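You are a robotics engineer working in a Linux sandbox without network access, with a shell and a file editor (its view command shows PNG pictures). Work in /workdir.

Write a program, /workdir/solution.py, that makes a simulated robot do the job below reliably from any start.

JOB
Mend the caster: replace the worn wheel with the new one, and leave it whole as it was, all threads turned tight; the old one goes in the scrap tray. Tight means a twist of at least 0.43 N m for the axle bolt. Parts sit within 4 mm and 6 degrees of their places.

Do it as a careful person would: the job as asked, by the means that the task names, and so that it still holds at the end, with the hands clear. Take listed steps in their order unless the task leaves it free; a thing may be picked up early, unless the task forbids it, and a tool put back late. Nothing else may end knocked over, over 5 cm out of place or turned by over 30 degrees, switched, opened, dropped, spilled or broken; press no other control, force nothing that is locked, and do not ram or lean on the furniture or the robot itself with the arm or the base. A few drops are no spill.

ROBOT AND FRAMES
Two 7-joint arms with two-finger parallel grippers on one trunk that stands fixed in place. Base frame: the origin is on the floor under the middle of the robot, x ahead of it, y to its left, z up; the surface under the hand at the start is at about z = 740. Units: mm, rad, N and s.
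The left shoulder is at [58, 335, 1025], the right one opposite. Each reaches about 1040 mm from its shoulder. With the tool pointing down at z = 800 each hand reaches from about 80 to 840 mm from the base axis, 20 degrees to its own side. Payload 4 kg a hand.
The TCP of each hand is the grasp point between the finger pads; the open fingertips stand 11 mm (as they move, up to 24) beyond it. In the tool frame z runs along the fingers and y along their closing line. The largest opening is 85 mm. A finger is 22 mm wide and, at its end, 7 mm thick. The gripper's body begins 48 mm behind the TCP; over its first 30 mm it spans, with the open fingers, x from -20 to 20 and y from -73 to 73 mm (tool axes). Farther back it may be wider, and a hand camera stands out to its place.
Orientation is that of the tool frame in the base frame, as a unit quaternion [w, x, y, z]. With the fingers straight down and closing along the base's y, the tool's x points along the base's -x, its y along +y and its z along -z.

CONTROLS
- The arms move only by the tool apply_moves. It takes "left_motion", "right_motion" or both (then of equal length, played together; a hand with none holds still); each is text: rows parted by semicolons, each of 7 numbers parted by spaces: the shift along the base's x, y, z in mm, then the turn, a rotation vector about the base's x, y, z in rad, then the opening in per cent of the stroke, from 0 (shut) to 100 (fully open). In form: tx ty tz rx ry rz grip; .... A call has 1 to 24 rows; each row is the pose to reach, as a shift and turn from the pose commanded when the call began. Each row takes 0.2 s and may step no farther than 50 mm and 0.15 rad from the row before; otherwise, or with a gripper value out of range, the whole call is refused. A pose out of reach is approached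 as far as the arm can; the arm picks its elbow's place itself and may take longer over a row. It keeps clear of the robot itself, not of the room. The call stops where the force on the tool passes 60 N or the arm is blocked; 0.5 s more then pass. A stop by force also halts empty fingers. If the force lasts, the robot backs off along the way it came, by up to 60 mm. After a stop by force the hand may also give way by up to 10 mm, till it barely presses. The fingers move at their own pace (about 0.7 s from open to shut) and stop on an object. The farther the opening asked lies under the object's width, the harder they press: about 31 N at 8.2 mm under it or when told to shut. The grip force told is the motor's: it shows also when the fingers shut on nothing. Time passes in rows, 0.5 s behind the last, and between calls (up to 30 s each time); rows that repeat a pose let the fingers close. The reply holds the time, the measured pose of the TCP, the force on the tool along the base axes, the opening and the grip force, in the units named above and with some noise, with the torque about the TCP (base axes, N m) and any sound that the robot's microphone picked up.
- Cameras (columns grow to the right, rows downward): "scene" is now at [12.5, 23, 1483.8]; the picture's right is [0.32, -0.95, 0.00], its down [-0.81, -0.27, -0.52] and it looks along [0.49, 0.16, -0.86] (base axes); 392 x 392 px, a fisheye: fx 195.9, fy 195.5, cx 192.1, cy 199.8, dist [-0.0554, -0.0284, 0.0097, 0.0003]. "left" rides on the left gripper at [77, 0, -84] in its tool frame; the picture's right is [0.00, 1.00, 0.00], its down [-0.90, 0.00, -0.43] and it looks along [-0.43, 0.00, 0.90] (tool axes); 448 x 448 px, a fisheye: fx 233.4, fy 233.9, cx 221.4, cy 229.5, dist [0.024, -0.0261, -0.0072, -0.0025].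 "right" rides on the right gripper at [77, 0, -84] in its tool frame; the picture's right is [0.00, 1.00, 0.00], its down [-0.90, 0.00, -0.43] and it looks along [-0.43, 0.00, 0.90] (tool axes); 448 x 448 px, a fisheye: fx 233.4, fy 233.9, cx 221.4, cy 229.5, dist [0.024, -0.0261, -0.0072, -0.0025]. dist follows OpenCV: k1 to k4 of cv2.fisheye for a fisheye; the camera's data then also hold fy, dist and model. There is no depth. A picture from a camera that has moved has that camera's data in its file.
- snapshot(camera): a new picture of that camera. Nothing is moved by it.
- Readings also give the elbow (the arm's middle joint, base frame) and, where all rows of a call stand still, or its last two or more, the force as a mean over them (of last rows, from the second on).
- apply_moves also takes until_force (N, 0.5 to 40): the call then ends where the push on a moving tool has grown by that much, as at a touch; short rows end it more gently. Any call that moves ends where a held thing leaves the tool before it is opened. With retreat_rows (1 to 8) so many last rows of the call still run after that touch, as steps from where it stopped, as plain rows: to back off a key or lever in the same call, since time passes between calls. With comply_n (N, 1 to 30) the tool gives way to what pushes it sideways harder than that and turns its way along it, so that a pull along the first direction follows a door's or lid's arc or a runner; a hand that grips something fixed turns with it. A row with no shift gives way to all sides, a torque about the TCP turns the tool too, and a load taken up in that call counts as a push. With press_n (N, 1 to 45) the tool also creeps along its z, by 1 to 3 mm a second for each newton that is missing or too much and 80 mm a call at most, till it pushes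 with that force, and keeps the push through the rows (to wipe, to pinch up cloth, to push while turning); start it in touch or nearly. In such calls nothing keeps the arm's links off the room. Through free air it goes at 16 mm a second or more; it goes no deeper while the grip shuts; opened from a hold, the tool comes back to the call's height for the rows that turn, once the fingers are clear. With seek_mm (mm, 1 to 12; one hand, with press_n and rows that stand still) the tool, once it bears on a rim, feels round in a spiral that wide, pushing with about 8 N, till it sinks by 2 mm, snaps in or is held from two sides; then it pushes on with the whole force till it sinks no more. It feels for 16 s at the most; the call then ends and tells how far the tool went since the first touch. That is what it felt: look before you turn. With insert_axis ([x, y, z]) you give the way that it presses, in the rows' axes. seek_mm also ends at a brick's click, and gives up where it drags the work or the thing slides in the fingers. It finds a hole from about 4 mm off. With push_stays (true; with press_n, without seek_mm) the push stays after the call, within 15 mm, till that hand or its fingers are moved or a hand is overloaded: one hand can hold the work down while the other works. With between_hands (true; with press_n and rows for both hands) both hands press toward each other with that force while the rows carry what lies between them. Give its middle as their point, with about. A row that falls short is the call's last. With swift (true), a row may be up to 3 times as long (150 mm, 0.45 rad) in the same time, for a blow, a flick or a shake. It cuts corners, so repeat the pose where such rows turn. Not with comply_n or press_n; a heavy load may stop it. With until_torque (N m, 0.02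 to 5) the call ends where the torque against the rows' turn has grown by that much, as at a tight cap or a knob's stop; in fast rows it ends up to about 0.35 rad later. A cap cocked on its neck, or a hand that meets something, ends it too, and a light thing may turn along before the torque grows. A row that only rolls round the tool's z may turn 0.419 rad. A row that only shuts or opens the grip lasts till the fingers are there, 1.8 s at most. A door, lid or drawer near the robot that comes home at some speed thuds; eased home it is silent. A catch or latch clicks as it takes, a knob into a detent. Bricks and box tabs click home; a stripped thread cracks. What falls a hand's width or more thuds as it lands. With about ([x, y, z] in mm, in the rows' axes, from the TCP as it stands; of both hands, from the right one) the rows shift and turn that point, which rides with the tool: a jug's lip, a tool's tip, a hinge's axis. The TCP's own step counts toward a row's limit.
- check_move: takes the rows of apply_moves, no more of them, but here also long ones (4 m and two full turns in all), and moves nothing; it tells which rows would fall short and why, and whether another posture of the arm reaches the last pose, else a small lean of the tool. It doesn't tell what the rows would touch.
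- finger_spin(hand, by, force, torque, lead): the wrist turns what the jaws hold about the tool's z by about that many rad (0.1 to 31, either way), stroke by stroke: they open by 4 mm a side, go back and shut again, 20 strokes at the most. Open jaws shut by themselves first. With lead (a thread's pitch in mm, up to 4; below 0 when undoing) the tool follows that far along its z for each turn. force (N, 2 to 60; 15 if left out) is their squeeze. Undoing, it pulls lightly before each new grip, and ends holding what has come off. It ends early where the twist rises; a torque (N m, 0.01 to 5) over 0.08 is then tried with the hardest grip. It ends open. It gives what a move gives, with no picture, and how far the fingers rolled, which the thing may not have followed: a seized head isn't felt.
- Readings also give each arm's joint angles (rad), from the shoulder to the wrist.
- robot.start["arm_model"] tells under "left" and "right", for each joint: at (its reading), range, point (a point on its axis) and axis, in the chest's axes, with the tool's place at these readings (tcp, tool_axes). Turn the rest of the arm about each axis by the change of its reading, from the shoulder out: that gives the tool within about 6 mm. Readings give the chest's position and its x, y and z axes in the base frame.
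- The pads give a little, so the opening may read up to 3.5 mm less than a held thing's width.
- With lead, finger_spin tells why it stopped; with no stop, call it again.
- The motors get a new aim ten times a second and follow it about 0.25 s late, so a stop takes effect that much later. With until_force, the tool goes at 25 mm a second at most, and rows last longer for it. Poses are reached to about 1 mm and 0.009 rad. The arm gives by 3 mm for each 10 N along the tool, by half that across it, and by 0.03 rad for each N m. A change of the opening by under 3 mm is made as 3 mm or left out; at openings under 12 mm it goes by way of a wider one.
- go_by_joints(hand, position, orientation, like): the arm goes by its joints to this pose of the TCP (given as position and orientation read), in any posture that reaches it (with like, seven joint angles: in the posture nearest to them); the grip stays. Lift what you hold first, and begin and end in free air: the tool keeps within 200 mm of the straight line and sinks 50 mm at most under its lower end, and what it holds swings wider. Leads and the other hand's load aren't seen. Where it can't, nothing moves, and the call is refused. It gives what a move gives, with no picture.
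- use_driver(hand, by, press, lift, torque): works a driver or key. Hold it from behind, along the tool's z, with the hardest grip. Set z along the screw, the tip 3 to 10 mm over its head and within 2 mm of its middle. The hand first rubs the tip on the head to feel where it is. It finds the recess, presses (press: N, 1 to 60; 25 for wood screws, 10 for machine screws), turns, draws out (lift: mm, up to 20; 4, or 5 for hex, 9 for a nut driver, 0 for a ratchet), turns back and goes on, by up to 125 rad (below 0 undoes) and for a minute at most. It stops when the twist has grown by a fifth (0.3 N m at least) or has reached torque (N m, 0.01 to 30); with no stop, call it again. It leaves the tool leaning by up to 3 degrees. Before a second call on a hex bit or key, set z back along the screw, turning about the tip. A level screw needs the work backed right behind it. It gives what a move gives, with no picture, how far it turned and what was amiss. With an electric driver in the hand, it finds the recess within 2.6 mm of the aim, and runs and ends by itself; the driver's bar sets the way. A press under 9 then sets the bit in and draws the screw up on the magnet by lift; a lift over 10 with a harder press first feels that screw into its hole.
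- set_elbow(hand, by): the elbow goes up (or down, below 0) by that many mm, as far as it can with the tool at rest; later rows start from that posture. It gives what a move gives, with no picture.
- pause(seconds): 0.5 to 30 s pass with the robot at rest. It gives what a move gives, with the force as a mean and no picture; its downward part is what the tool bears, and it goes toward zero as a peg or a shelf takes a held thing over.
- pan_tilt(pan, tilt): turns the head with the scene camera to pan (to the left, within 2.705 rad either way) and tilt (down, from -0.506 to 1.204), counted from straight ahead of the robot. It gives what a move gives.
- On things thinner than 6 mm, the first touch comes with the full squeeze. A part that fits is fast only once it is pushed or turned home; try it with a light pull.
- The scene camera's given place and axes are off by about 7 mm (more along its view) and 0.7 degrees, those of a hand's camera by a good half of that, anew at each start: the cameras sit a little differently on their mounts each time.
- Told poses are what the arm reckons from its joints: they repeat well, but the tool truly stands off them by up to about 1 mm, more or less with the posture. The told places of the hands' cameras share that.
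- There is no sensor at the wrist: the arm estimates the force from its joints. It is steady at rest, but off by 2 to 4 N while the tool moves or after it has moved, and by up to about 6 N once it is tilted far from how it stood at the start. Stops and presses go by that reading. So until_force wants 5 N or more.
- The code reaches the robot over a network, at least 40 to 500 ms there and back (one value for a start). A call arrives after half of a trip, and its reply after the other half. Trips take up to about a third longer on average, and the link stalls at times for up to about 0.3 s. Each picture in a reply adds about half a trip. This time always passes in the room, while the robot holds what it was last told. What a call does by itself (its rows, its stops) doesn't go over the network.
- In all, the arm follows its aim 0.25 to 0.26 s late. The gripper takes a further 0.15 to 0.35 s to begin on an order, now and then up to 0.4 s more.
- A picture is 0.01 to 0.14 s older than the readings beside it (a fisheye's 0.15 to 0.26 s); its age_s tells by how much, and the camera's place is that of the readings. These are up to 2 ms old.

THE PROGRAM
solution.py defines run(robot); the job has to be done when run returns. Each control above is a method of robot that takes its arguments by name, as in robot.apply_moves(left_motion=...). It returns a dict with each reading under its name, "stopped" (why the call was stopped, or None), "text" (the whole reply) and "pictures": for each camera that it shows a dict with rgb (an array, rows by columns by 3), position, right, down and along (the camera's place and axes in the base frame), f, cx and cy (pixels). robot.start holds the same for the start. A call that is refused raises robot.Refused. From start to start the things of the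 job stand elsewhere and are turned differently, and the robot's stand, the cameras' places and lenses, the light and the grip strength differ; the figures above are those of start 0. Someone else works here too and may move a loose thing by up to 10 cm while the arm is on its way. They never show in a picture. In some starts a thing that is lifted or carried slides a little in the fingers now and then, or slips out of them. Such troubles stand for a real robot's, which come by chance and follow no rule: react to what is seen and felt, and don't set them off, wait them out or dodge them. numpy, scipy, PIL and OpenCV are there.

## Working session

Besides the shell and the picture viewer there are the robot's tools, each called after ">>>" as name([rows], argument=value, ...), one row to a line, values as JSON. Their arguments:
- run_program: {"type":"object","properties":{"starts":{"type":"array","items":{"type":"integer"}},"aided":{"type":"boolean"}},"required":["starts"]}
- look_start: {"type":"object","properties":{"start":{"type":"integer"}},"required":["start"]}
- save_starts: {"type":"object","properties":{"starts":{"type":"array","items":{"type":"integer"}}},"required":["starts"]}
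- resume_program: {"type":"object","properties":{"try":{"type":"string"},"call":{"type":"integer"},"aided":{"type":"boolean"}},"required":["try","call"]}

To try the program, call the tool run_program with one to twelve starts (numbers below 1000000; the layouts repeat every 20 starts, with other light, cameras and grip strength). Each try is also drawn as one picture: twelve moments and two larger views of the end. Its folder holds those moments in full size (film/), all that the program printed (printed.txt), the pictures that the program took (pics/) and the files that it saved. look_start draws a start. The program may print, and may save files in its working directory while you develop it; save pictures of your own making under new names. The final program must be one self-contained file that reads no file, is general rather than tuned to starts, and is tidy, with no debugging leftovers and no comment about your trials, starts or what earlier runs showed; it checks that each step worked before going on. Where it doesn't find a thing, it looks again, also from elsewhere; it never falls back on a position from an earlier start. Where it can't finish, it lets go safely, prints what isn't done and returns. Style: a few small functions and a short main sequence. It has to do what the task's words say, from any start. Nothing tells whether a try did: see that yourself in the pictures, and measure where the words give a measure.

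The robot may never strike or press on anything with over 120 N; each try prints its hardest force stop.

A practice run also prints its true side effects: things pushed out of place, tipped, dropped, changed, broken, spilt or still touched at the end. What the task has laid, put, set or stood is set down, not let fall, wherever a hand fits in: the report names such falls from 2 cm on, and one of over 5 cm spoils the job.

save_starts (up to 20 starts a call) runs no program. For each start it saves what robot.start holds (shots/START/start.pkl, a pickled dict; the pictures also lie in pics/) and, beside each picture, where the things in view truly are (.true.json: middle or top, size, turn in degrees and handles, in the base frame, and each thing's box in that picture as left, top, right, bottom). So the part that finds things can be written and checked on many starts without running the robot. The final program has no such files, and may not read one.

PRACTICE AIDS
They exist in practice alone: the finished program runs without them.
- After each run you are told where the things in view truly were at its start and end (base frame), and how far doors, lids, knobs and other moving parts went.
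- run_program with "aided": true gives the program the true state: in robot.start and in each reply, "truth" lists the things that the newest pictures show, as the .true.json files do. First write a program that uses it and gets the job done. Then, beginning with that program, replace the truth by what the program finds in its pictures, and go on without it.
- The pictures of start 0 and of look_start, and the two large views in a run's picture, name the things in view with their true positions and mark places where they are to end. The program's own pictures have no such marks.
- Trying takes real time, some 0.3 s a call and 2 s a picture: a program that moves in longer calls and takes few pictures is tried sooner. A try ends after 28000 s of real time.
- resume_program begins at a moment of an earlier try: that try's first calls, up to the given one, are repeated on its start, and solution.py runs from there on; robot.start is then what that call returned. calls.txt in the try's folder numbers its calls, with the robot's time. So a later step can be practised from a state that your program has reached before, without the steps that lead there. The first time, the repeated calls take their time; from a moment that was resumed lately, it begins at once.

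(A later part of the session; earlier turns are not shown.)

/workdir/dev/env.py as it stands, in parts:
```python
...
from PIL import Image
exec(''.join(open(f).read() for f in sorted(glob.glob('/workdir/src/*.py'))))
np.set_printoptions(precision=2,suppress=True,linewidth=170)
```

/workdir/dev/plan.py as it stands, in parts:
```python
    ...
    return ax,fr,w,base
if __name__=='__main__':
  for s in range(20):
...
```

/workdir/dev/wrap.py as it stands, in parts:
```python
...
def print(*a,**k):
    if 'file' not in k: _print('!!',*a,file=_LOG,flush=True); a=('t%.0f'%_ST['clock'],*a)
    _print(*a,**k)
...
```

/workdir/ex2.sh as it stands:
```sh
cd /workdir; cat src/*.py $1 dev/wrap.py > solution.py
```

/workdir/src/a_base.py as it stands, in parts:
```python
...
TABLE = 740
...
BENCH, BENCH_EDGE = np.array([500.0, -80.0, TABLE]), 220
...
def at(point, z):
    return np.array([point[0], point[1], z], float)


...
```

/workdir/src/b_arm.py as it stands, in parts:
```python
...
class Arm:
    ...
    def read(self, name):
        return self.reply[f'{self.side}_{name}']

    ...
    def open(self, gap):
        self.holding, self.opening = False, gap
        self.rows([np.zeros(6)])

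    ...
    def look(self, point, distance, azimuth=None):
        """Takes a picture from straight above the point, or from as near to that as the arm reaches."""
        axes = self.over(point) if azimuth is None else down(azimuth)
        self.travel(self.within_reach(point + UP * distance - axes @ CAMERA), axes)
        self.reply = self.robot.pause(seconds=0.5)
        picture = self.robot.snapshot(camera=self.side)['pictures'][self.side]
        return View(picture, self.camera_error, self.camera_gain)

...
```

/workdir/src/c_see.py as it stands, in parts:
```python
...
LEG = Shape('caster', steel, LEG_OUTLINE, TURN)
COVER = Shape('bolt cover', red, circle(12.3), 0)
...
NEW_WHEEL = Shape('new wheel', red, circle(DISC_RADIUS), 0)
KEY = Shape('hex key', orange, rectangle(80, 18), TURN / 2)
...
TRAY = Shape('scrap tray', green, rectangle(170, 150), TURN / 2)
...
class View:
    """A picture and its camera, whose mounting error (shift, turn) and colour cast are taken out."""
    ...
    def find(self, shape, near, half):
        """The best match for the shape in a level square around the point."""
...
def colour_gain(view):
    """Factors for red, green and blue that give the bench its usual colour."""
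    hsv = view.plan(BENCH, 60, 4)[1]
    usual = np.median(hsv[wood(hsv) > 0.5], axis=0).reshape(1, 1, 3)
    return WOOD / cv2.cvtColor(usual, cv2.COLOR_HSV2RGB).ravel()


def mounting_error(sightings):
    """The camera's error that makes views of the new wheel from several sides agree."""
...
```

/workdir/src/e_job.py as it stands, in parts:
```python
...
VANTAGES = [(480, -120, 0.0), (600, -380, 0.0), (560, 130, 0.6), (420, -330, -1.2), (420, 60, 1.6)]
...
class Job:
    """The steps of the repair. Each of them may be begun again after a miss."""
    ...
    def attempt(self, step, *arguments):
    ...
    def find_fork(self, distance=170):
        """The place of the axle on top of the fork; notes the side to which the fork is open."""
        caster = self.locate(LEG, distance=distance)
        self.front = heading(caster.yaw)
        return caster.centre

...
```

```bash
cd /workdir && sed -n 1,330p src/e_job.py
```

```text
# ---------------------------------------------------------------- the job

VANTAGES = [(480, -120, 0.0), (600, -380, 0.0), (560, 130, 0.6), (420, -330, -1.2), (420, 60, 1.6)]
HEIGHTS = {LEG.name: FORK_TOP, NEW_WHEEL.name: STAND_WHEEL + HALF_WHEEL, KEY.name: KEY_TOP, TRAY.name: TRAY_RIM}
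KEY_GRIP, TIGHT = 17, 0.74

# How a thing that lies on the bench along x is gripped, and where its tip is.
Lying = namedtuple('Lying', 'shape width grip axes tip')
LYING_KEY = Lying(FALLEN_KEY, 18, (-9, 22, FINGERTIP), down(TURN / 4), (94, 0, 9))
LYING_BOLT = Lying(FALLEN_BOLT, 8, (19, 0, FINGERTIP), down(0), (62, 0, 4))


class Job:
    """The steps of the repair. Each of them may be begun again after a miss."""

    def __init__(self, robot):
        self.left, self.hand = Arm(robot, 'left'), Arm(robot, 'right')
        self.places, self.failed_carries, self.left_undone = {}, [], []
        self.overview = self.between_holes = self.key_azimuth = self.carry = self.front = None
        self.key_tip, self.misses = KEY_LENGTH - KEY_GRIP, 0

    def attempt(self, step, *arguments):
        for self.misses in range(5):
            try:
                return step(*arguments)
            except Miss as miss:
                print(f'{step.__name__}: {miss}')
                with suppress(Miss):
                    self.hand.back_off()
                    self.left.back_off()
        raise GiveUp(step.__name__)

    # ------------------------------------------------------------ finding things

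    def guesses(self, shape, height):
        """Where the thing was last seen, then where it shows from other sides."""
        if shape.name in self.places:
            yield at(self.places[shape.name], height)
        for x, y, azimuth in VANTAGES:
            seen = self.hand.look(np.array([x, y, TABLE]), 490, azimuth).find(shape, at(BENCH, height), 480)
            if seen.match > shape.least_match and seen.centre[0] > BENCH_EDGE:
                yield seen.centre

    def sight(self, shape, guess, distance=170, reach=110):
        """Measures a thing near the guess from straight above; None if it is not there."""
        for _ in range(3):
            seen = self.hand.look(guess, distance).find(shape, guess, reach)
            if seen.match < shape.least_match:
                break
            if apart(seen.centre, guess) < 12 and seen.share >= shape.least_share:
                self.places[shape.name] = seen.centre
                return seen
            guess = seen.centre
        return None

    def locate(self, shape, height=None, distance=170, reach=110):
        for guess in self.guesses(shape, height or HEIGHTS[shape.name]):
            seen = self.sight(shape, guess, distance, reach)
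            if seen:
                return seen
        raise Miss(f'the {shape.name} is not to be seen')

    def survey(self):
        self.left.park()
        self.hand.park()
        x, y, azimuth = VANTAGES[0]
        view = self.hand.look(np.array([x, y, TABLE]), 490, azimuth)
        self.hand.camera_gain = colour_gain(view)
        self.overview = View(view.picture, self.hand.camera_error, self.hand.camera_gain)
        for shape in (LEG, NEW_WHEEL, KEY, TRAY):
            seen = self.overview.find(shape, at(BENCH, HEIGHTS[shape.name]), 480)
            if seen.match > shape.least_match:
                self.places[shape.name] = seen.centre

    def calibrate(self):
        centre = self.locate(NEW_WHEEL).centre
        views = [self.hand.look(centre, distance, self.hand.outward(centre) + turn)
                 for distance, turn in ((170, -1.5), (260, -1.5), (260, 1.5), (170, 1.5))]
        self.hand.camera_error = mounting_error([(view, view.find(NEW_WHEEL, centre, 30)) for view in views])

    def find_fork(self, distance=170):
        """The place of the axle on top of the fork; notes the side to which the fork is open."""
        caster = self.locate(LEG, distance=distance)
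        self.front = heading(caster.yaw)
        return caster.centre

    def find_bolt_hole(self):
        key = self.places[BOLT_HOLE.name] = self.locate(KEY).centre
        self.between_holes = at(self.locate(BOLT_HOLE, BLOCK_TOP, 220, 80).centre - key, 0)
        expect(abs(np.linalg.norm(self.between_holes) - 61) < 8, 'the hole for the bolt is not beside the key')

    def find_key_hole(self, distance):
        """The two holes of the empty block look alike; they are told apart by how they lay at first."""
        block = self.locate(EMPTY_BLOCK, BLOCK_TOP, distance)
        onward = turned(UP * block.yaw) @ (-35, 50, 0)
        if onward @ self.between_holes < 0:
            self.places[EMPTY_BLOCK.name] = block.centre + onward
        return self.places[EMPTY_BLOCK.name]

    def free_spot(self, shape):
        """Chooses a bare place on the bench, well away from everything, for the thing in the hand."""
        points, hsv = self.overview.plan(BENCH, 120, 4)
        room = 4 * cv2.distanceTransform(np.uint8(cv2.blur(wood(hsv), (3, 3)) > 0.3), cv2.DIST_L2, 5)
        for name in {KEY.name, COVER.name} - {shape.name}:
            room = np.minimum(room, np.linalg.norm(points - at(self.places[name], TABLE), axis=2) - 70)
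        wish = at((self.places[LEG.name] + self.places[KEY.name]) / 2, TABLE)
        worth = np.minimum(room, 100) - 0.15 * np.linalg.norm(points - wish, axis=2)
        self.places[shape.name] = points.reshape(-1, 3)[worth.argmax()]
        return self.places[shape.name]

    def obstacles(self, stand=(50, STAND_WHEEL + HALF_WHEEL)):
        """What a level hand has to keep clear of, as upright cylinders (x, y, radius, top): robot, room and work."""
        def beside(ahead, aside, radius, top):
            return (*(axle + ahead * self.front + aside * cross(UP, self.front))[:2], radius, top)

        x, y, _ = axle = self.places[LEG.name]
        things = [(NEW_WHEEL, stand), (KEY, (60, KEY_TOP)), (TRAY, (100, TRAY_RIM)), (COVER, (15, TABLE + 18))]
        return [(0, 0, 60, 2000), (60, 330, 60, 1000), (60, -330, 60, 1000),
                (0, 0, 3000, TABLE - 5), (x, y + 1750, 1000, 2000), (x, y - 1750, 1000, 2000), (x + 700, y, 450, 1010),
                beside(-110, 0, 55, FORK_TOP + 6), beside(-30, 45, 5, FORK_TOP), beside(-30, -45, 5, FORK_TOP),
                *((*self.places[shape.name][:2], *size) for shape, size in things if shape.name in self.places)]

    # ------------------------------------------------------------ things that lie on the bench

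    def lay_down(self, shape):
        hand, spot = self.hand, self.free_spot(shape)
        hand.travel(at(spot, TABLE + 50), hand.over(spot))
        expect(hand.touch(at(spot, TABLE + 15), hand.axes), f'the {shape.name} did not meet the bench')
        hand.release()

    def pick_fallen(self, lying):
        """Grips the thing off the bench and draws it out from under the wheels; tells where its tip is in the hand."""
        hand = self.hand
        seen = self.locate(lying.shape, TABLE + 7, 220)
        centre, turn = at(seen.centre, TABLE), turned(UP * seen.yaw)
        grip, axes = centre + turn @ lying.grip, turn @ lying.axes
        hand.open(lying.width + 22)
        hand.travel(grip + UP * 24, axes)
        hand.settle(grip + UP * 24, axes)
        expect(hand.touch(grip - UP * 10, axes, step=2), 'the fingers did not meet the bench')
        hand.shift(UP * 1.2)
        hand.grasp(lying.width, lying.shape.name)
        tip = (centre + turn @ lying.tip - hand.position) @ axes
        away = min((at(grip - self.places[shape.name], 0) for shape in (LEG, NEW_WHEEL)), key=np.linalg.norm)
        hand.shift(UP * 15, step=5)
        hand.touch(hand.position + unit(away) * max(155 - np.linalg.norm(away), 0), axes)
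        return tip

    def swing_over(self, place, tip, tilted):
        """Brings the tip of the held thing over the place, the hand tilted so, from the side with most room."""
        def effort(axes):
            return sum(strain(hand.side, (place + UP * rise - axes @ (tip + UP * back), axes), obstacles)
                       for rise, back in ((120, 0), (-30, 0), (-30, 45)))

        hand, obstacles = self.hand, np.array(self.obstacles())
        hand.travel(BENCH + UP * 400, hand.over(BENCH))
        for axes in sorted((turned(UP * azimuth) @ tilted for azimuth in np.arange(0, TURN, 0.1)), key=effort)[:16]:
            if hand.go_by_joints(place + UP * 120 - axes @ tip, axes):
                return axes
        raise Miss('the arm finds no way to the place')

    def stand_up(self, lying, hole):
        """Stands a fallen thing in the hole. After a miss it is first laid flat, since it may sit askew in the hand."""
        hand = self.hand
        if hand.holding:
            hand.shift(UP * 100)
            hand.swing(BENCH + UP * 400, hand.over(BENCH))
            self.lay_down(lying.shape)
        tip = self.pick_fallen(lying)
        axes = self.swing_over(hole, tip, frame(heading(0), -UP) @ lying.axes)
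        hand.peck(hole - axes @ tip, axes, -UP, 25)
        hand.back_off()

    # ------------------------------------------------------------ the cover

    def pull_cover(self):
        """A short tug gets the cover off before the loose holder can follow it."""
        hand = self.hand
        self.places[COVER.name] = self.find_fork()
        cover = self.locate(COVER, COVER_TOP, reach=20).centre
        hand.pick(cover + UP * 8, hand.over(cover), 25, 'cover')
        hand.rows([(0, 0, 22, 0, 0, 0)])
        if hand.position[2] < COVER_TOP + 24:
            hand.rows([(0, 0, -z, 0, 0, 0) for z in range(2, 23, 4)])
            hand.release()
            raise Miss('the cover sticks')

    def lay_cover_down(self):
        if self.hand.holding:
            self.lay_down(COVER)

    def tip_cover(self):
        """Sets the cover down so far tilted that it settles a quarter turn on; tells which way the fingers pointed."""
        hand, spot = self.hand, self.free_spot(COVER)
        axes = self.swing_over(spot + UP * 45, UP * 15, down(0) @ turned([0, 1.25, 0]))
        hand.shift(-UP * 120)
        expect(hand.touch(at(hand.position, TABLE + 8), axes, step=2), 'the cover did not meet the bench')
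        hand.open(45)
        hand.back_off()
        return azimuth_of(axes[:, 2])

    def take_cover(self):
        """Grips the cover on the bench. If it lies on its side or upside down, it is first tipped till it stands."""
        hand, onward = self.hand, 0.0
        for _ in range(5):
            centre = self.locate(COVER._replace(least_share=0), TABLE + 18, 220).centre
            view = hand.look(centre, 170)
            flat, lying = (view.find(shape, centre, 10) for shape in (COVER, COVER_ON_SIDE))
            if lying.share > flat.share:
                hand.pick(lying.centre + UP * 8, down(nearest_half_turn(lying.yaw, onward)), 25, 'cover')
            else:
                hand.pick(flat.centre + UP * 8, down(nearest_half_turn(self.misses, 0) + hand.outward(centre)), 25, 'cover')
                if not view.hollow(flat.centre):
                    return
            onward = self.tip_cover()
        raise Miss('the cover does not come to stand')

    def put_cover_on(self):
        hand = self.hand
        if not hand.holding:
            self.take_cover()
        axle = self.find_fork()
        hand.travel(at(axle, COVER_TOP + 32), hand.over(axle))
        hand.settle(at(axle, COVER_TOP + 32), hand.over(axle))
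        hand.touch(at(axle, COVER_TOP + 6), hand.over(axle))
        if hand.position[2] > COVER_TOP + 12:
            hand.rows([np.zeros(6)] * 3, press_n=8, seek_mm=2)
        hand.release()
        self.places[COVER.name] = axle

    def press_cover(self):
        hand = self.hand
        axle = self.find_fork()
        cover = self.locate(COVER, COVER_TOP).centre
        hand.feel(cover)
        hand.rows([np.zeros(6)] * 6, press_n=42)
        if 'snap' not in str(hand.reply.get('heard')):
            hand.rows([(0, 0, -3, 0, 0, 0)] * 3)
        hand.rows([(0, 0, 40, 0, 0, 0)])
        gap = hand.feel(cover) - hand.feel(axle - 32 * self.front)
        hand.shift(UP * 50)
        expect(gap < 0.9, 'the cover does not sit down on the fork')

    # ------------------------------------------------------------ the key

    def find_key(self):
        """The key in its block; one that has fallen is stood there again."""
        with suppress(Miss):
            return self.locate(KEY)
        self.attempt(self.stand_up, LYING_KEY, self.find_key_hole(220))
        self.places[KEY.name] = self.places.pop(EMPTY_BLOCK.name)
        return self.locate(KEY)

    def take_key(self):
        """Grips the handle by its sides, in line with the shaft however that leans in its hole."""
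        hand, key = self.hand, self.find_key()
        hole = self.places.get(EMPTY_BLOCK.name, key.centre)
        shaft = unit(at(hole, BLOCK_TOP - 21) - key.centre) if apart(hole, key.centre) < 8 else -UP
        if self.key_azimuth is None:
            self.key_azimuth = nearest_half_turn(key.yaw, hand.outward(key.centre))
        self.places[EMPTY_BLOCK.name], self.key_tip = key.centre, KEY_LENGTH - KEY_GRIP
        axes = frame(shaft, heading(nearest_half_turn(key.yaw, self.key_azimuth)))
        hand.pick(key.centre + KEY_GRIP * shaft, axes, 18, 'key')
        hand.draw_out(-48 * shaft)

    def return_key(self):
        if self.hand.holding:
            self.places[KEY.name] = hole = self.find_key_hole(300)
            self.hand.insert(hole, self.between_holes / 5, down(self.key_azimuth), self.key_tip, 42)
        self.find_key()

    def aim_key(self):
        """Brings the key over the bolt; gives the tool's place when the key's tip rests on the bolt's head."""
        hand = self.hand
        if not hand.holding:
            self.take_key()
        axle = self.find_fork(240)
        self.key_tip = hand.gauge(axle - 18 * self.front, hand.axes, self.key_tip)
        head = at(axle, hand.position[2] + BOLT_HEAD)
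        hand.move((at(hand.position, head[2] + 10), hand.axes), (head + UP * 10, hand.axes))
        return head

    def stroke(self, head, way, radius):
        """Turns the key in a spiral till it drops into the socket, then turns on; tells whether that did it."""
        hand, limit = self.hand, {'until_torque': 0.3} if way < 0 else {}
        hand.roll(wrap(hand.outward(head) - azimuth_of(hand.axes[:, 0])) - way * 2.2)
        hand.settle(head + UP * 8, hand.axes)
        weight, idle = hand.read('contact_force')[2], hand.read('ft_torque')[2]
        hand.touch(head - UP * 7, hand.axes)
        idle, stopped = (idle + hand.read('ft_torque')[2]) / 2, False
        if hand.position[2] > head[2] - 2.5:
            radii = radius * np.minimum(np.arange(1, 25) / 19, np.arange(23, -1, -1) / 5)
            spiral = [(*r * heading(i * TURN / 7), 0, 0, way * 0.12 * (i + 1)) for i, r in enumerate(radii)]
            stopped = hand.rows(spiral, press_n=4 + max(weight, 0), **limit)
        if hand.position[2] > head[2] - 2.5:
            hand.touch(at(hand.position, head[2] - 7), hand.axes, 7, step=2)
        if hand.position[2] > head[2] - 2.5:
            return False
        stopped = stopped or hand.roll(way * 1.5, 0.15, **limit)
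        return way > 0 or stopped and self.twist_home(idle)

    def twist_home(self, idle):
        """Turns on in small steps, reading the twist at rest; tells whether it has stayed high."""
        twists = [0.0]
        while len(twists) < 20 and np.mean(twists[-2:]) < TIGHT:
            self.hand.roll(-0.04)
            twists.append(self.hand.read('ft_torque')[2] - idle)
        self.hand.roll(0.1)
        return np.mean(twists[-2:]) >= TIGHT

    def draw_key(self, way):
        """Takes the twist off the key, which would hold it in the socket, and lifts it out."""
        clear = self.hand.position + UP * 12
        for _ in range(4):
            self.hand.roll(-way * 0.05)
            if not self.hand.touch(clear, self.hand.axes, 7):
                return self.hand.shift(UP * 30)
        raise Miss('the key sticks in the socket')

    def turn_bolt(self, way):
        for radius in (2, 2, 3.25, 3.25, 4.5):
            done = self.stroke(self.aim_key(), way, radius)
            self.draw_key(way)
            if done:
                return True
        return False

    def loosen_bolt(self):
        """Whether the bolt has come loose shows when the fingers run it out."""
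        self.turn_bolt(1)
```

```bash
cd /workdir && sed -n '331,$p' src/e_job.py
```

```text
    def tighten_bolt(self):
        expect(self.turn_bolt(-1), 'the key does not turn the bolt tight')

    # ------------------------------------------------------------ the bolt

    def feel_bolt(self):
        """The top of the bolt in the fork. A bolt that has fallen is first stood in there again."""
        for _ in range(2):
            axle = self.find_fork()
            height = self.hand.feel(axle)
            if height > BOLT_HEAD / 2:
                return axle + UP * height
            self.attempt(self.stand_up, LYING_BOLT, axle)
        raise Miss('the bolt is not in the fork')

    def sight_bolt(self, hole):
        """The top of the bolt, if that stands in the block; the empty hole looks alike, but smaller."""
        seen = self.sight(BOLT, hole + UP * 28, 200, 15)
        return seen.centre if seen and seen.growth > -0.7 else None

    def unscrew_bolt(self):
        """A bolt that has dropped back onto the mouth of its thread only comes off again after a turn forward."""
        hand, axle = self.hand, self.find_fork()
        height = hand.feel(axle)
        if height < BOLT_HEAD / 2:
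            return
        for by, lead, calls in [(6, PITCH, 1), (-31, -0.1, 4)][int(height < BOLT_HEAD + 4):]:
            hand.pick(axle + UP * 25, hand.over(axle), 13, 'bolt')
            hand.spin(by, lead, calls)
        if not hand.holding:
            self.attempt(self.loosen_bolt)
            self.attempt(self.return_key)
            raise Miss('the bolt did not come off its thread')

    def park_bolt(self):
        """A bolt that falls onto the bench instead lies there till it is needed."""
        hand = self.hand
        if not hand.holding:
            self.unscrew_bolt()
        if hand.holding:
            hole = self.locate(BOLT_HOLE, BLOCK_TOP, 260).centre
            hand.insert(hole, -self.between_holes / 5, hand.upright(hole + UP * 105), 80, 42)
            expect(self.sight_bolt(hole) is not None, 'the bolt does not stand in the block')

    def put_bolt_in(self):
        hand, hole = self.hand, self.places[BOLT_HOLE.name]
        if not hand.holding:
            top = self.sight_bolt(hole)
            if top is None:
                return self.feel_bolt()
            hand.pick(top + UP * 7, hand.over(top), 13, 'bolt')
            hand.draw_out(UP * 46)
        axle = self.find_fork(200)
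        return hand.insert(axle, -12 * self.front, hand.upright(axle + UP * 100), 77, 50)

    def run_bolt_down(self):
        hand, top = self.hand, self.feel_bolt()
        hand.pick(top + UP * 16, hand.over(top), 13, 'bolt')
        hand.spin(31, PITCH)
        expect(hand.feel(at(top, FORK_TOP)) < BOLT_HEAD + 2.5, 'the bolt does not take its thread')

    # ------------------------------------------------------------ the wheels

    def take_wheel(self, name, first, last, obstacles, crowding):
        """Plans for both arms; the left one leaves the right free to look, but must not be in its way."""
        plans = [Carry(self.left, first, last, np.array(obstacles + crowding), self.failed_carries),
                 Carry(self.hand, first, last, np.array(obstacles), self.failed_carries)]
        plans[1].cost += 1
        self.carry = min(plans, key=lambda plan: plan.cost)
        self.failed_carries.append(self.carry)
        self.hand.park()
        self.carry.take(name)
        self.failed_carries.clear()

    def pull_worn_wheel(self):
        tray = at(self.locate(TRAY, distance=280).centre, TRAY_FLOOR + 56)
        wheel = self.locate(NEW_WHEEL).centre
        axle = at(self.find_fork(), FORK_WHEEL)
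        pulled = axle + 85 * self.front
        first = [(axle + UP * 150, 0, 40), (axle, 0, 40), (axle, 0, 0), (pulled, 0, 0), (pulled + UP * 110, 0.1, 0)]
        last = [(tray + UP * 120, 0.7, -12), (tray, 0.7, -12), (tray + UP * 60, 0.7, 50)]
        self.take_wheel('worn wheel', first, last, self.obstacles(), [(*wheel[:2], 70, 2000)])
        if self.carry.arm.touch(*self.carry.first[3], 10):
            self.carry.arm.touch(*self.carry.first[2])
            self.carry.arm.open(46)
            raise Miss('the worn wheel sticks in the fork')
        self.places[GUARD.name] = at(pulled, FORK_WHEEL + HALF_WHEEL + 8)

    def scrap_worn_wheel(self):
        carry, arm = self.carry, self.carry.arm
        above, (position, axes), away = carry.last
        if arm.holding:
            if arm is self.left:
                self.hand.park()
            arm.move(carry.first[-1], *carry.middle, above, (position + UP * 30, axes), step=35)
            expect(arm.touch(position - UP * 20, axes), 'the worn wheel did not meet the tray')
            arm.open(85)
            arm.move((arm.position - 60 * axes[:, 2], axes), away, step=20)
            arm.shift(UP * 70)
            arm.park()
        tray = at(self.places[TRAY.name], TRAY_FLOOR + HALF_WHEEL)
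        wheel = self.hand.look(tray, 280).find(SCRAP, tray, 60)
        if wheel.match < SCRAP.least_match:
            self.left_undone.append(self.scrap_worn_wheel)
        if arm is self.hand:
            self.places[GUARD.name] = wheel.centre + UP * (HALF_WHEEL + 8)

    def move_guard(self):
        hand = self.hand
        if not hand.holding:
            guard = self.locate(GUARD, self.places[GUARD.name][2], 210, 60).centre
            azimuth = self.carry.start + np.pi if self.left.holding else hand.outward(guard)
            hand.pick(guard + UP * 13, down(azimuth), 56, 'guard')
            hand.draw_out(UP * 24)
        hub = self.locate(NEW_WHEEL, distance=215).centre
        hand.travel(hub + UP * 59, hand.over(hub))
        hand.peck(hub + UP * 41, hand.over(hub), -UP, 20)
        self.places[GUARD.name] = hub
        guard, wheel = self.locate(GUARD, hub[2] + 8), self.locate(NEW_WHEEL)
        expect(apart(guard.centre, wheel.centre) < 3 and guard.growth < 2, 'the guard does not sit in the new wheel')

    def change_over(self):
        """The left hand holds the worn wheel while its guard is taken; the right one first has to lay it down."""
        steps = [self.move_guard, self.scrap_worn_wheel]
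        for step in steps if self.carry.arm is self.left else steps[::-1]:
            self.attempt(step)

    def take_new_wheel(self):
        axle = at(self.find_fork(), FORK_WHEEL)
        wheel = at(self.locate(GUARD, STAND_WHEEL + HALF_WHEEL + 8).centre, STAND_WHEEL)
        before = axle + 100 * self.front
        first = [(wheel + UP * 160, 0.1, 40), (wheel, 0.1, 40), (wheel, 0.1, 0), (wheel + UP * 110, 0.1, 0)]
        last = [(before + UP * 95, 0.04, 0), (before, 0.04, 0), (axle, 0.04, 0),
                (axle, 0.04, 40), (axle + UP * 150, 0.04, 40)]
        self.take_wheel('new wheel', first, last, self.obstacles(stand=(12, STAND_WHEEL - 8)), [])
        self.carry.arm.shift(UP * 20, step=6)
        self.carry.arm.move(self.carry.first[-1], *self.carry.middle, self.carry.last[0], step=35)

    def level_wheel(self):
        """Rests a wheel that droops in the fingers on top of the fork, and grips it anew."""
        carry, arm = self.carry, self.carry.arm
        position, axes = rim_pose((at(self.places[LEG.name], FORK_TOP + HALF_WHEEL), 0.1, 0), carry.end, carry.flip)
        arm.move(carry.last[1], carry.last[0], (position + UP * 50, axes), step=30)
        arm.touch(position, axes, 12)
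        arm.open(34)
        arm.grasp(2 * HALF_WHEEL - 1, 'new wheel')
        arm.move((position + UP * 30, axes), carry.last[0], step=20)

    def fit_new_wheel(self):
        """The wheel with its guard barely passes between the legs, so the hand tries it at several heights."""
        if not self.carry.arm.holding:
            self.take_new_wheel()
        if self.carry.droops():
            self.level_wheel()
        arm, (home, axes) = self.carry.arm, self.carry.last[2]
        arm.move((home + 100 * self.front + UP * 3, axes), step=30)
        arm.touch(home + 66 * self.front + UP * 3, axes, 8)
        for i in range(12):
            expect(not self.carry.droops(), 'the new wheel droops in the fingers')
            rise = UP * 0.7 * ((i + 1) // 2) * (1 if i % 2 else -1)
            arm.move((home + (apart(arm.position, home) + 2.5) * self.front + rise, axes))
            arm.touch(home - 4 * self.front + rise, axes, 6)
            if apart(arm.position, home) < 22:
                arm.shift(self.front)
                arm.open(46)
                arm.move(self.carry.last[3], step=12)
                arm.move(self.carry.last[4], step=30)
                return arm.park()
        raise Miss('the new wheel does not go into the fork')

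    def centre_new_wheel(self):
        """Nudges the wheel, by its guard, till its bore lies under the hole in the fork."""
        hand = self.hand
        for tolerance in (1.0, 1.3, 1.6, 2.0):
            axle = self.find_fork()
            wheel = hand.look(axle, 170).find(NEW_WHEEL, at(axle, FORK_WHEEL + HALF_WHEEL), 25)
            expect(wheel.match > 0.4, 'the new wheel is not in the fork')
            if apart(wheel.centre, axle) < tolerance:
                return
            grip = axle + self.front * ((wheel.centre - axle) @ self.front) + UP * 7.5
            axes = down(nearest_half_turn(azimuth_of(self.front), hand.outward(axle)))
            hand.pick(grip, axes, 56, 'guard')
            hand.touch(at(axle, grip[2]), axes, 8)
            hand.release()
        raise Miss('the new wheel is not centred in the fork')

    def clear_away(self):
        self.hand.park()


def run(robot):
    job = Job(robot)
    steps = [job.survey, job.calibrate, job.find_bolt_hole,
             job.pull_cover, job.lay_cover_down, job.loosen_bolt, job.return_key, job.park_bolt,
             job.pull_worn_wheel, job.change_over, job.fit_new_wheel, job.centre_new_wheel,
             job.put_bolt_in, job.run_bolt_down, job.tighten_bolt, job.return_key,
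             job.put_cover_on, job.press_cover, job.clear_away]
    while steps:
        step = steps.pop(0)
        try:
            job.attempt(step)
        except (GiveUp, robot.Refused):
            job.left_undone.append(step)
            job.hand.let_go()
            job.left.let_go()
            if step != job.return_key:
                break
    if job.left_undone:
        print('Not done:', ', '.join(step.__name__.replace('_', ' ') for step in job.left_undone + steps))
```

```bash
cd /workdir && cat dev/wrap.py; ls -t dev/x*.py | head -3; cat $(ls -t dev/x*.py | head -1); cat dev/ed.py; sed -n 300,308p runs/081_start3005/calls.txt | cut -c1-200
```

```text
# ---- development log
import traceback as _tb
_LOG=open('log.txt','w'); _T={}; _ST={'clock':0,'n':0}
def _l(*a): print(*a,file=_LOG,flush=True)
def _f(v,n=1): return '['+' '.join('%.*f'%(n,x) for x in v)+']'
class _Robot:
    def __init__(s,r): s.r=r; s.start=r.start; s.Refused=r.Refused
    def __getattr__(s,name):
        def call(**k):
            try: x=getattr(s.r,name)(**k)
            except s.Refused as e: _l('  REFUSED',name,str(e)[:300],k if name=='go_by_joints' else ''); raise
            _ST['clock']=x.get('clock',_ST['clock']); _ST['n']+=1
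            if name=='snapshot':
                for t in x.get('truth',[]):
                    if 'centre' in t: _T[t['name']]=t
                _l('  #%d snap'%_ST['n'],'; '.join('%s %s y%.0f t%.0f'%(t['name'][-9:],_f(t['centre'],0),t['yaw'],t['tilt']) for t in x.get('truth',[]) if 'centre' in t and t['name'] not in('leaflet','wheel stand','scrap tray')))
            elif name=='check_move': _l('  #%d check %s'%(_ST['n'],x['text'][:150]))
            elif name!='pause':
                h=k.get('hand') or ('left' if 'left_motion' in k else 'right')
                o={a:b for a,b in k.items() if a not in('left_motion','right_motion','hand','position','orientation','like')}
                _l('  #%d %.0f %s %s %s F%s tz%.2f gap%.1f q7 %.2f %s %s'%(_ST['n'],x['clock'],h[0],name if name!='apply_moves' else '',_f(x[h+'_position']),_f(x[h+'_contact_force'],0),x[h+'_ft_torque'][2],x[h+'_finger_gap'],x[h+'_joint angles'][6],o or '',(x['stopped'] or '')[:90]),
                   ' '.join('%s=%s'%(a,b) for a,b in x.items() if 'sound' in a or 'heard' in a))
            return x
        return call
_attempt=Job.attempt
def _att(self,step,*a):
    _l('== %s %.0f'%(step.__name__,_ST['clock'])); return _attempt(self,step,*a)
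Job.attempt=_att
_find=View.find
def _fi(self,shape,*a,**k):
    s=_find(self,shape,*a,**k); _l('    see %s %s y%.0f g%.1f m%.2f s%.2f'%(shape.name,_f(s.centre),np.degrees(s.yaw),s.growth,s.match,s.share)); return s
View.find=_fi
_print=print
def print(*a,**k):
    if 'file' not in k: _print('!!',*a,file=_LOG,flush=True); a=('t%.0f'%_ST['clock'],*a)
    _print(*a,**k)
_run=run
def run(robot):
    try: _run(_Robot(robot))
    except Exception: print(_tb.format_exc()[-500:])
    print('end')
dev/x3.py
dev/x2.py
dev/x1.py
def run(robot):
    job = Job(robot); hand = job.hand
    job.places.update({LEG.name: np.array([423.4,-57.4,854]), TRAY.name: np.array([460.,180,780]), KEY.name: np.array([512.,-461,860]), COVER.name: np.array([547.,-268,758]), NEW_WHEEL.name: np.array([412.,-299.4,823])})
    job.front = heading(np.radians(161.4))
    axle = at(job.places[LEG.name], FORK_WHEEL); wheel = np.array([411.9,-299.4,STAND_WHEEL])
    before = axle + 100 * job.front
    first = [(wheel + UP * 160, 0.1, 40), (wheel, 0.1, 40), (wheel, 0.1, 0), (wheel + UP * 110, 0.1, 0)]
    last = [(before + UP * 95, 0.04, 0), (before, 0.04, 0), (axle, 0.04, 0), (axle, 0.04, 40), (axle + UP * 150, 0.04, 40)]
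    job.carry = Carry(hand, first, last, np.array(job.obstacles(stand=(12, STAND_WHEEL - 8))), [])
    print(job.carry.last[0][0], hand.position)
    hand.opening = 0; hand.holding = True
    robot.snapshot(camera='right')
    job.attempt(job.fit_new_wheel)
    job.find_fork()
def sub(f,a,b):
    t=open(f).read(); assert t.count(a)==1,(f,a,t.count(a)); open(f,'w').write(t.replace(a,b))
def between(f,a,b,new):
    t=open(f).read(); i=t.index(a); j=t.index(b,i); open(f,'w').write(t[:i]+new+t[j:])
A,B,C,D,J=['/workdir/src/'+x for x in('a_base.py','b_arm.py','c_see.py','d_rim.py','e_job.py')]
300 818.3 s apply_moves
301 819.6 s apply_moves
302 820.5 s apply_moves
303 824.1 s apply_moves
304 825.3 s pause
305 825.5 s snapshot
306 827.8 s apply_moves
307 829.1 s pause
308 829.3 s snapshot
```

```bash
cd /workdir && ls runs/081_start3005 | head; grep -n "see " runs/081_start3005/log.txt | grep -v "m0.[0-3]" | head -24 | cut -c1-110; grep -n "#29[0-9] \|#30[0-8] " runs/081_start3005/log.txt | cut -c1-260; grep -n "see caster" runs/081_start3005/log.txt | tail -2
```

```text
calls.txt
film
film.png
log.txt
pics
printed.txt
solution.py
6:    see caster [557.5 -107.8 854.0] y181 g0.8 m0.89 s1.00
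7:    see new wheel [509.5 -290.0 823.0] y0 g-0.5 m0.99 s1.00
8:    see hex key [626.6 -435.6 860.0] y89 g3.3 m0.43 s0.47
9:    see scrap tray [558.1 163.5 780.0] y90 g-2.4 m0.69 s0.72
13:    see new wheel [510.3 -294.9 823.0] y0 g-1.5 m0.97 s1.00
22:    see new wheel [510.9 -294.0 823.0] y0 g-1.4 m0.99 s1.00
23:    see new wheel [511.7 -294.0 823.0] y0 g-0.7 m1.00 s1.00
24:    see new wheel [510.8 -295.4 823.0] y0 g-1.0 m0.97 s1.00
25:    see new wheel [511.4 -295.8 823.0] y0 g-1.6 m0.96 s1.00
29:    see hex key [631.1 -443.1 860.0] y90 g4.1 m0.41 s0.47
32:    see hex key [636.0 -452.1 860.0] y87 g1.3 m0.74 s0.79
35:    see hex key [637.3 -453.3 860.0] y87 g-0.3 m0.72 s0.79
38:    see hole for the bolt [688.7 -420.8 790.0] y87 g-0.5 m0.96 s1.00
41:    see hole for the bolt [689.3 -420.2 790.0] y87 g-0.6 m0.98 s1.00
45:    see caster [560.3 -107.6 854.0] y181 g0.4 m0.92 s1.00
48:    see bolt cover [559.7 -107.9 872.0] y0 g-0.2 m1.00 s1.00
64:    see hex key [637.4 -452.9 860.0] y87 g-0.3 m0.85 s0.90
73:    see caster [559.9 -107.9 854.0] y181 g0.5 m0.97 s1.00
88:    see tool block [636.8 -452.7 790.0] y266 g-0.7 m0.92 s1.00
101:    see hex key [634.0 -454.9 860.0] y87 g-0.3 m0.91 s0.81
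105:    see caster [560.2 -107.8 854.0] y181 g0.4 m0.94 s1.00
120:    see hole for the bolt [688.7 -420.5 790.0] y85 g-0.7 m0.97 s1.00
131:    see axle bolt [688.4 -421.1 818.0] y0 g0.1 m0.92 s1.00
135:    see scrap tray [559.4 178.8 780.0] y90 g-1.1 m0.99 s1.00
311:  #290 798 r  [559.8 -107.2 951.9] F[0 -1 1] tz0.35 gap17.6 q7 -0.39   
312:  #291 799 r  [559.4 -107.2 951.8] F[-1 0 0] tz0.29 gap17.6 q7 -0.34   
313:  #292 802 r  [559.3 -107.3 963.9] F[-1 -1 -2] tz0.23 gap17.6 q7 -0.33 {'until_force': 7}  
314:  #293 803 r  [559.8 -108.0 993.6] F[0 -2 -1] tz0.28 gap17.6 q7 -0.31   
316:  #294 806 r  [557.8 -438.7 1005.9] F[3 -0 -2] tz0.23 gap17.6 q7 -0.20   
317:  #296 snap er holder [615 -107 799] y-89 t0; new wheel [561 -108 826] y-69 t0; ead guard [561 -108 834] y-60 t0; axle bolt [560 -108 827] y144 t0; olt cover [672 -302 749] y136 t180; orn wheel [550 170 758] y-49 t0; hex key [558 -438 964] y-12 t1; ool blo
319:  #297 811 r  [647.7 -446.2 906.6] F[-1 -1 0] tz0.16 gap17.6 q7 -1.50   
320:  #298 813 r  [647.0 -445.9 888.4] F[2 -0 2] tz0.16 gap17.6 q7 -1.50 {'until_force': 5} stopped in row 7 (right hand): the force on the tool changed by as much as was asked; the  
321:  #299 814 r  [636.6 -452.6 901.8] F[0 1 -1] tz0.18 gap17.6 q7 -1.49   
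322:  #300 818 r  [636.8 -452.7 873.9] F[-1 -1 3] tz0.28 gap17.6 q7 -1.49 {'until_force': 5} stopped in row 16 (right hand): the force on the tool changed by as much as was asked; the 
323:  #301 820 r  [636.9 -452.7 874.1] F[-1 -1 3] tz0.28 gap34.0 q7 -1.49   
324:  #302 820 r  [636.5 -452.6 914.2] F[1 -0 1] tz0.21 gap34.0 q7 -1.48   
325:  #303 824 r  [561.4 -437.2 946.7] F[2 -2 1] tz0.07 gap34.0 q7 -0.23   
326:  #305 snap er holder [615 -107 799] y-89 t0; new wheel [561 -108 826] y-69 t0; ead guard [561 -108 834] y-60 t0; axle bolt [560 -108 827] y144 t0; olt cover [672 -302 749] y136 t180; orn wheel [550 170 758] y-49 t0; hex key [639 -451 804] y-94 t3; ool blo
329:  #306 828 r  [583.0 -282.3 893.8] F[-2 -0 -0] tz0.46 gap34.0 q7 -0.30   
330:  #308 snap er holder [615 -107 799] y-89 t0; new wheel [561 -108 826] y-69 t0; ead guard [561 -108 834] y-60 t0; axle bolt [560 -108 827] y144 t0; olt cover [672 -302 749] y136 t180; orn wheel [550 170 758] y-49 t0; hex key [639 -451 804] y-94 t3; ool blo
418:    see caster [560.1 -107.6 854.0] y181 g0.4 m0.84 s1.00
440:    see caster [560.1 -107.5 854.0] y181 g0.4 m0.84 s1.00
```

```bash
cd /workdir && ls runs/081_start3005/pics | head -16; cat runs/081_start3005/pics/$(ls runs/081_start3005/pics | grep json | head -5 | tail -1) | head -c 700; echo; cat dev/pic.py; sed -n 1,27p runs/081_start3005/log.txt | cut -c1-80
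```

```text
000_left.json
000_left.png
000_right.json
000_right.png
000_scene.json
000_scene.png
007_right.json
007_right.png
012_right.json
012_right.png
016_right.json
016_right.png
019_right.json
019_right.png
023_right.json
023_right.png
{"position": [508.4, -289.9, 993.7], "right": [0.0847, -0.9964, 0.0075], "down": [-0.9009, -0.0734, 0.428], "along": [-0.4258, -0.043, -0.9038], "f": 233.4, "cx": 221.4, "cy": 229.5, "fy": 233.9, "dist": [0.024, -0.0261, -0.0072, -0.0025], "model": "fisheye", "age_s": 0.238}
import sys,re,glob
sys.path.insert(0,'/workdir/dev')
from cam import *
# pic.py half res  run:step:k[:z] ... -> /tmp/m.png ; k-th snapshot of the step, rectified below the camera (half=0: raw)
half,res=float(sys.argv[1]),float(sys.argv[2]); ims=[]
for a in sys.argv[3:]:
    run,step,k,*z=a.split(':'); t=open(f'/workdir/runs/{run}/log.txt').read()
    n=int(k) if step=='#' else int(re.findall(r'#(\d+) snap',t[t.index('== '+step):])[int(k)])
    c=loadpic(sorted(glob.glob(f'/workdir/runs/{run}/pics/*_right.png'))[1+re.findall(r'#(\d+) snap',t).index(str(n))])
    ims.append(plane(c,[*c['position'][:2],float(z[0]) if z else 854],[0,-1,0],[-1,0,0],half,res) if half else c['rgb'])
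w=min(len(ims),4)
while len(ims)%w: ims.append(0*ims[0])
Image.fromarray(np.vstack([np.hstack(ims[i:i+w]) for i in range(0,len(ims),w)])).save('/tmp/m.png')
== survey 0
  #1 8 l go_by_joints [380.2 468.6 1175.3] F[1 -1 0] tz-0.09 gap85.2 q7 0.02   
  #2 16 r go_by_joints [380.0 -468.7 1174.5] F[0 -0 -1] tz0.24 gap85.2 q7 0.00  
  #3 19 r  [402.8 -120.8 1146.4] F[2 -2 1] tz0.10 gap85.2 q7 -0.64   
  #5 snap er holder [615 -107 799] y-89 t0; new wheel [512 -294 809] y-99 t0; ea
    see caster [557.5 -107.8 854.0] y181 g0.8 m0.89 s1.00
    see new wheel [509.5 -290.0 823.0] y0 g-0.5 m0.99 s1.00
    see hex key [626.6 -435.6 860.0] y89 g3.3 m0.43 s0.47
    see scrap tray [558.1 163.5 780.0] y90 g-2.4 m0.69 s0.72
== calibrate 20
  #6 25 r  [433.1 -296.6 909.1] F[-1 -0 1] tz-0.03 gap85.2 q7 -0.14   
  #8 snap er holder [615 -107 799] y-89 t0; new wheel [512 -294 809] y-99 t0; ea
    see new wheel [510.3 -294.9 823.0] y0 g-1.5 m0.97 s1.00
  #9 30 r  [499.1 -219.0 909.3] F[2 0 2] tz-0.01 gap85.2 q7 -1.65   
  #11 snap er holder [615 -107 799] y-89 t0; new wheel [512 -294 809] y-99 t0; e
  #12 34 r  [499.2 -217.7 998.5] F[0 -0 -0] tz0.11 gap85.2 q7 -1.65   
  #14 snap er holder [615 -107 799] y-89 t0; new wheel [512 -294 809] y-99 t0; e
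  #15 41 r  [510.5 -372.1 999.1] F[0 3 0] tz0.08 gap85.2 q7 1.46   
  #17 snap er holder [615 -107 799] y-89 t0; new wheel [512 -294 809] y-99 t0; e
  #18 44 r  [510.9 -371.6 908.8] F[0 -1 2] tz0.15 gap85.2 q7 1.40   
  #20 snap er holder [615 -107 799] y-89 t0; new wheel [512 -294 809] y-99 t0; e
    see new wheel [510.9 -294.0 823.0] y0 g-1.4 m0.99 s1.00
    see new wheel [511.7 -294.0 823.0] y0 g-0.7 m1.00 s1.00
    see new wheel [510.8 -295.4 823.0] y0 g-1.0 m0.97 s1.00
    see new wheel [511.4 -295.8 823.0] y0 g-1.6 m0.96 s1.00
== find_bolt_hole 46
  #21 50 r  [402.9 -120.0 1146.1] F[2 -2 0] tz0.06 gap85.2 q7 -0.64   
```

```bash
cd /workdir && cat > dev/cal.py <<'E'
import sys,glob,json,re
import numpy as np
from PIL import Image
src=''.join(open(f).read() for f in sorted(glob.glob('/workdir/src/*.py')))
exec(src)
def load(p):
    d=json.load(open(p[:-4]+'.json')); d={k:(np.array(v) if isinstance(v,list) else v) for k,v in d.items()}; d['rgb']=np.array(Image.open(p).convert('RGB')); return d
def cal(run):
    ps=[load(p) for p in sorted(glob.glob(f'/workdir/runs/{run}/pics/*_right.png'))[1:8]]
    gain=colour_gain(View(ps[0],np.zeros(6)))
    c=View(ps[0],np.zeros(6),gain).find(NEW_WHEEL,at(BENCH,823),480).centre
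    c=View(ps[1],np.zeros(6),gain).find(NEW_WHEEL,c,60).centre
    vs=[View(p,np.zeros(6),gain) for p in ps[2:6]]
    return gain,mounting_error([(v,v.find(NEW_WHEEL,c,30)) for v in vs])
if __name__=='__main__':
    g,e=cal(sys.argv[1]); print(np.round(e,4).tolist(),np.round(g,3).tolist())
E
python dev/cal.py 081_start3005; python dev/cal.py 077_start1013; sed -n 330,336p runs/077_start1013/calls.txt; tail -20 runs/077_start1013/printed.txt | cut -c1-200
```

```text
[-1.529, 1.3452, -6.5417, -0.0034, 0.0068, 0.0032] [0.753, 0.743, 0.729]
[-1.4851, -2.1565, 5.4327, -0.0004, 0.0038, 0.0011] [1.055, 1.066, 1.082]
330 808.0 s apply_moves
331 810.6 s apply_moves
332 811.7 s apply_moves
333 813.8 s apply_moves
334 815.0 s pause
335 815.3 s snapshot
336 816.3 s apply_moves
lay_cover_down: it slipped out of the fingers
park_bolt: it slipped out of the fingers
scrap_worn_wheel: it slipped out of the fingers
put_cover_on: the fingers do not get down to the cover
put_cover_on: the fingers do not get down to the cover
put_cover_on: the fingers do not get down to the cover
put_cover_on: the fingers do not get down to the cover
put_cover_on: the fingers do not get down to the cover
Not done: scrap worn wheel, put cover on, press cover, clear away
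```

```bash
cd /workdir && cat > dev/x4.py <<'E'
def run(robot):
    job = Job(robot); hand = job.hand
    hand.camera_error = np.array([-1.529, 1.3452, -6.5417, -0.0034, 0.0068, 0.0032]); hand.camera_gain = np.array([0.753, 0.743, 0.729])
    x, y, azimuth = VANTAGES[0]
    job.overview = hand.look(np.array([x, y, TABLE]), 490, azimuth)
    job.places.update({LEG.name: np.array([560.,-107.8,854]), TRAY.name: np.array([559.,178,780]), KEY.name: np.array([637.,-452,860]), COVER.name: np.array([672.,-302,758]), NEW_WHEEL.name: np.array([512.,-294,823])})
    job.find_fork()
    job.attempt(job.put_cover_on)
    job.attempt(job.press_cover)
    job.find_fork()
E
sh ex2.sh dev/x4.py
```

```text
(no output)
```

>>> resume_program(try="runs/081_start3005", call=305, aided=true)

```text
start 3005: the program ran to its end; ended at 1021 s after 113 calls; force stops 0; side effects: none; picture: runs/082_start3005/film.png
truly, at the start (base frame, mm): caster holder middle [615.0, -107.0, 799.0], turned -89.0 degrees; new wheel middle [512.0, -294.0, 809.0], turned -99.0 degrees; thread guard middle [560.0, -108.0, 834.0], turned -89.0 degrees; bolt cover middle [560.0, -108.0, 863.0], turned -89.0 degrees; worn wheel middle [560.0, -108.0, 826.0], turned -89.0 degrees; scrap tray top [560.0, 180.0, 744.0], turned -90.0 degrees; scrap tray middle [560.0, 180.0, 760.0], turned -90.0 degrees; wheel stand middle [512.0, -294.0, 770.0], turned -99.0 degrees; hex key middle [637.0, -452.0, 804.0], turned -93.0 degrees
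truly, at the end (base frame, mm): caster holder middle [610.0, -95.0, 799.0], turned -96.0 degrees; new wheel middle [556.0, -88.0, 826.0], turned -96.0 degrees; thread guard middle [556.0, -89.0, 834.0], turned -94.0 degrees; bolt cover middle [580.0, -256.0, 752.0], turned -143.0 degrees; worn wheel middle [550.0, 170.0, 758.0], turned -49.0 degrees; scrap tray top [561.0, 180.0, 744.0], turned -90.0 degrees; wheel stand middle [509.0, -294.0, 770.0], turned -98.0 degrees; hex key middle [633.0, -422.0, 804.0], turned -92.0 degrees; tool block middle [653.0, -415.0, 765.0], turned -92.0 degrees; leaflet middle [857.0, -163.0, 873.0], turned -92.0 degrees; scrap tray middle [561.0, 180.0, 760.0], turned -90.0 degrees
t896 put_cover_on: the fingers do not get down to the cover
t912 put_cover_on: the fingers do not get down to the cover
t985 put_cover_on: the fingers do not get down to the cover
t1001 put_cover_on: the fingers do not get down to the cover
t1020 put_cover_on: the fingers do not get down to the cover
t1021 .py", line 1184, in run
    try: _run(_Robot(robot))
         ~~~~^^^^^^^^^^^^^^^
  File "solution.py", line 1141, in run
    job.attempt(job.put_cover_on)
    ~~~~~~~~~~~^^^^^^^^^^^^^^^^^^
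  File "solution.py", line 1172, in _att
    _l('== %s %.0f'%(step.__name__,_ST['clock'])); return _attempt(self,step,*a)
                                                          ~~~~~~~~^^^^^^^^^^^^^^
  File "solution.py", line 624, in attempt
    raise GiveUp(step.__name__)
<run_path>.GiveUp: put_cover_on

t1021 end
```

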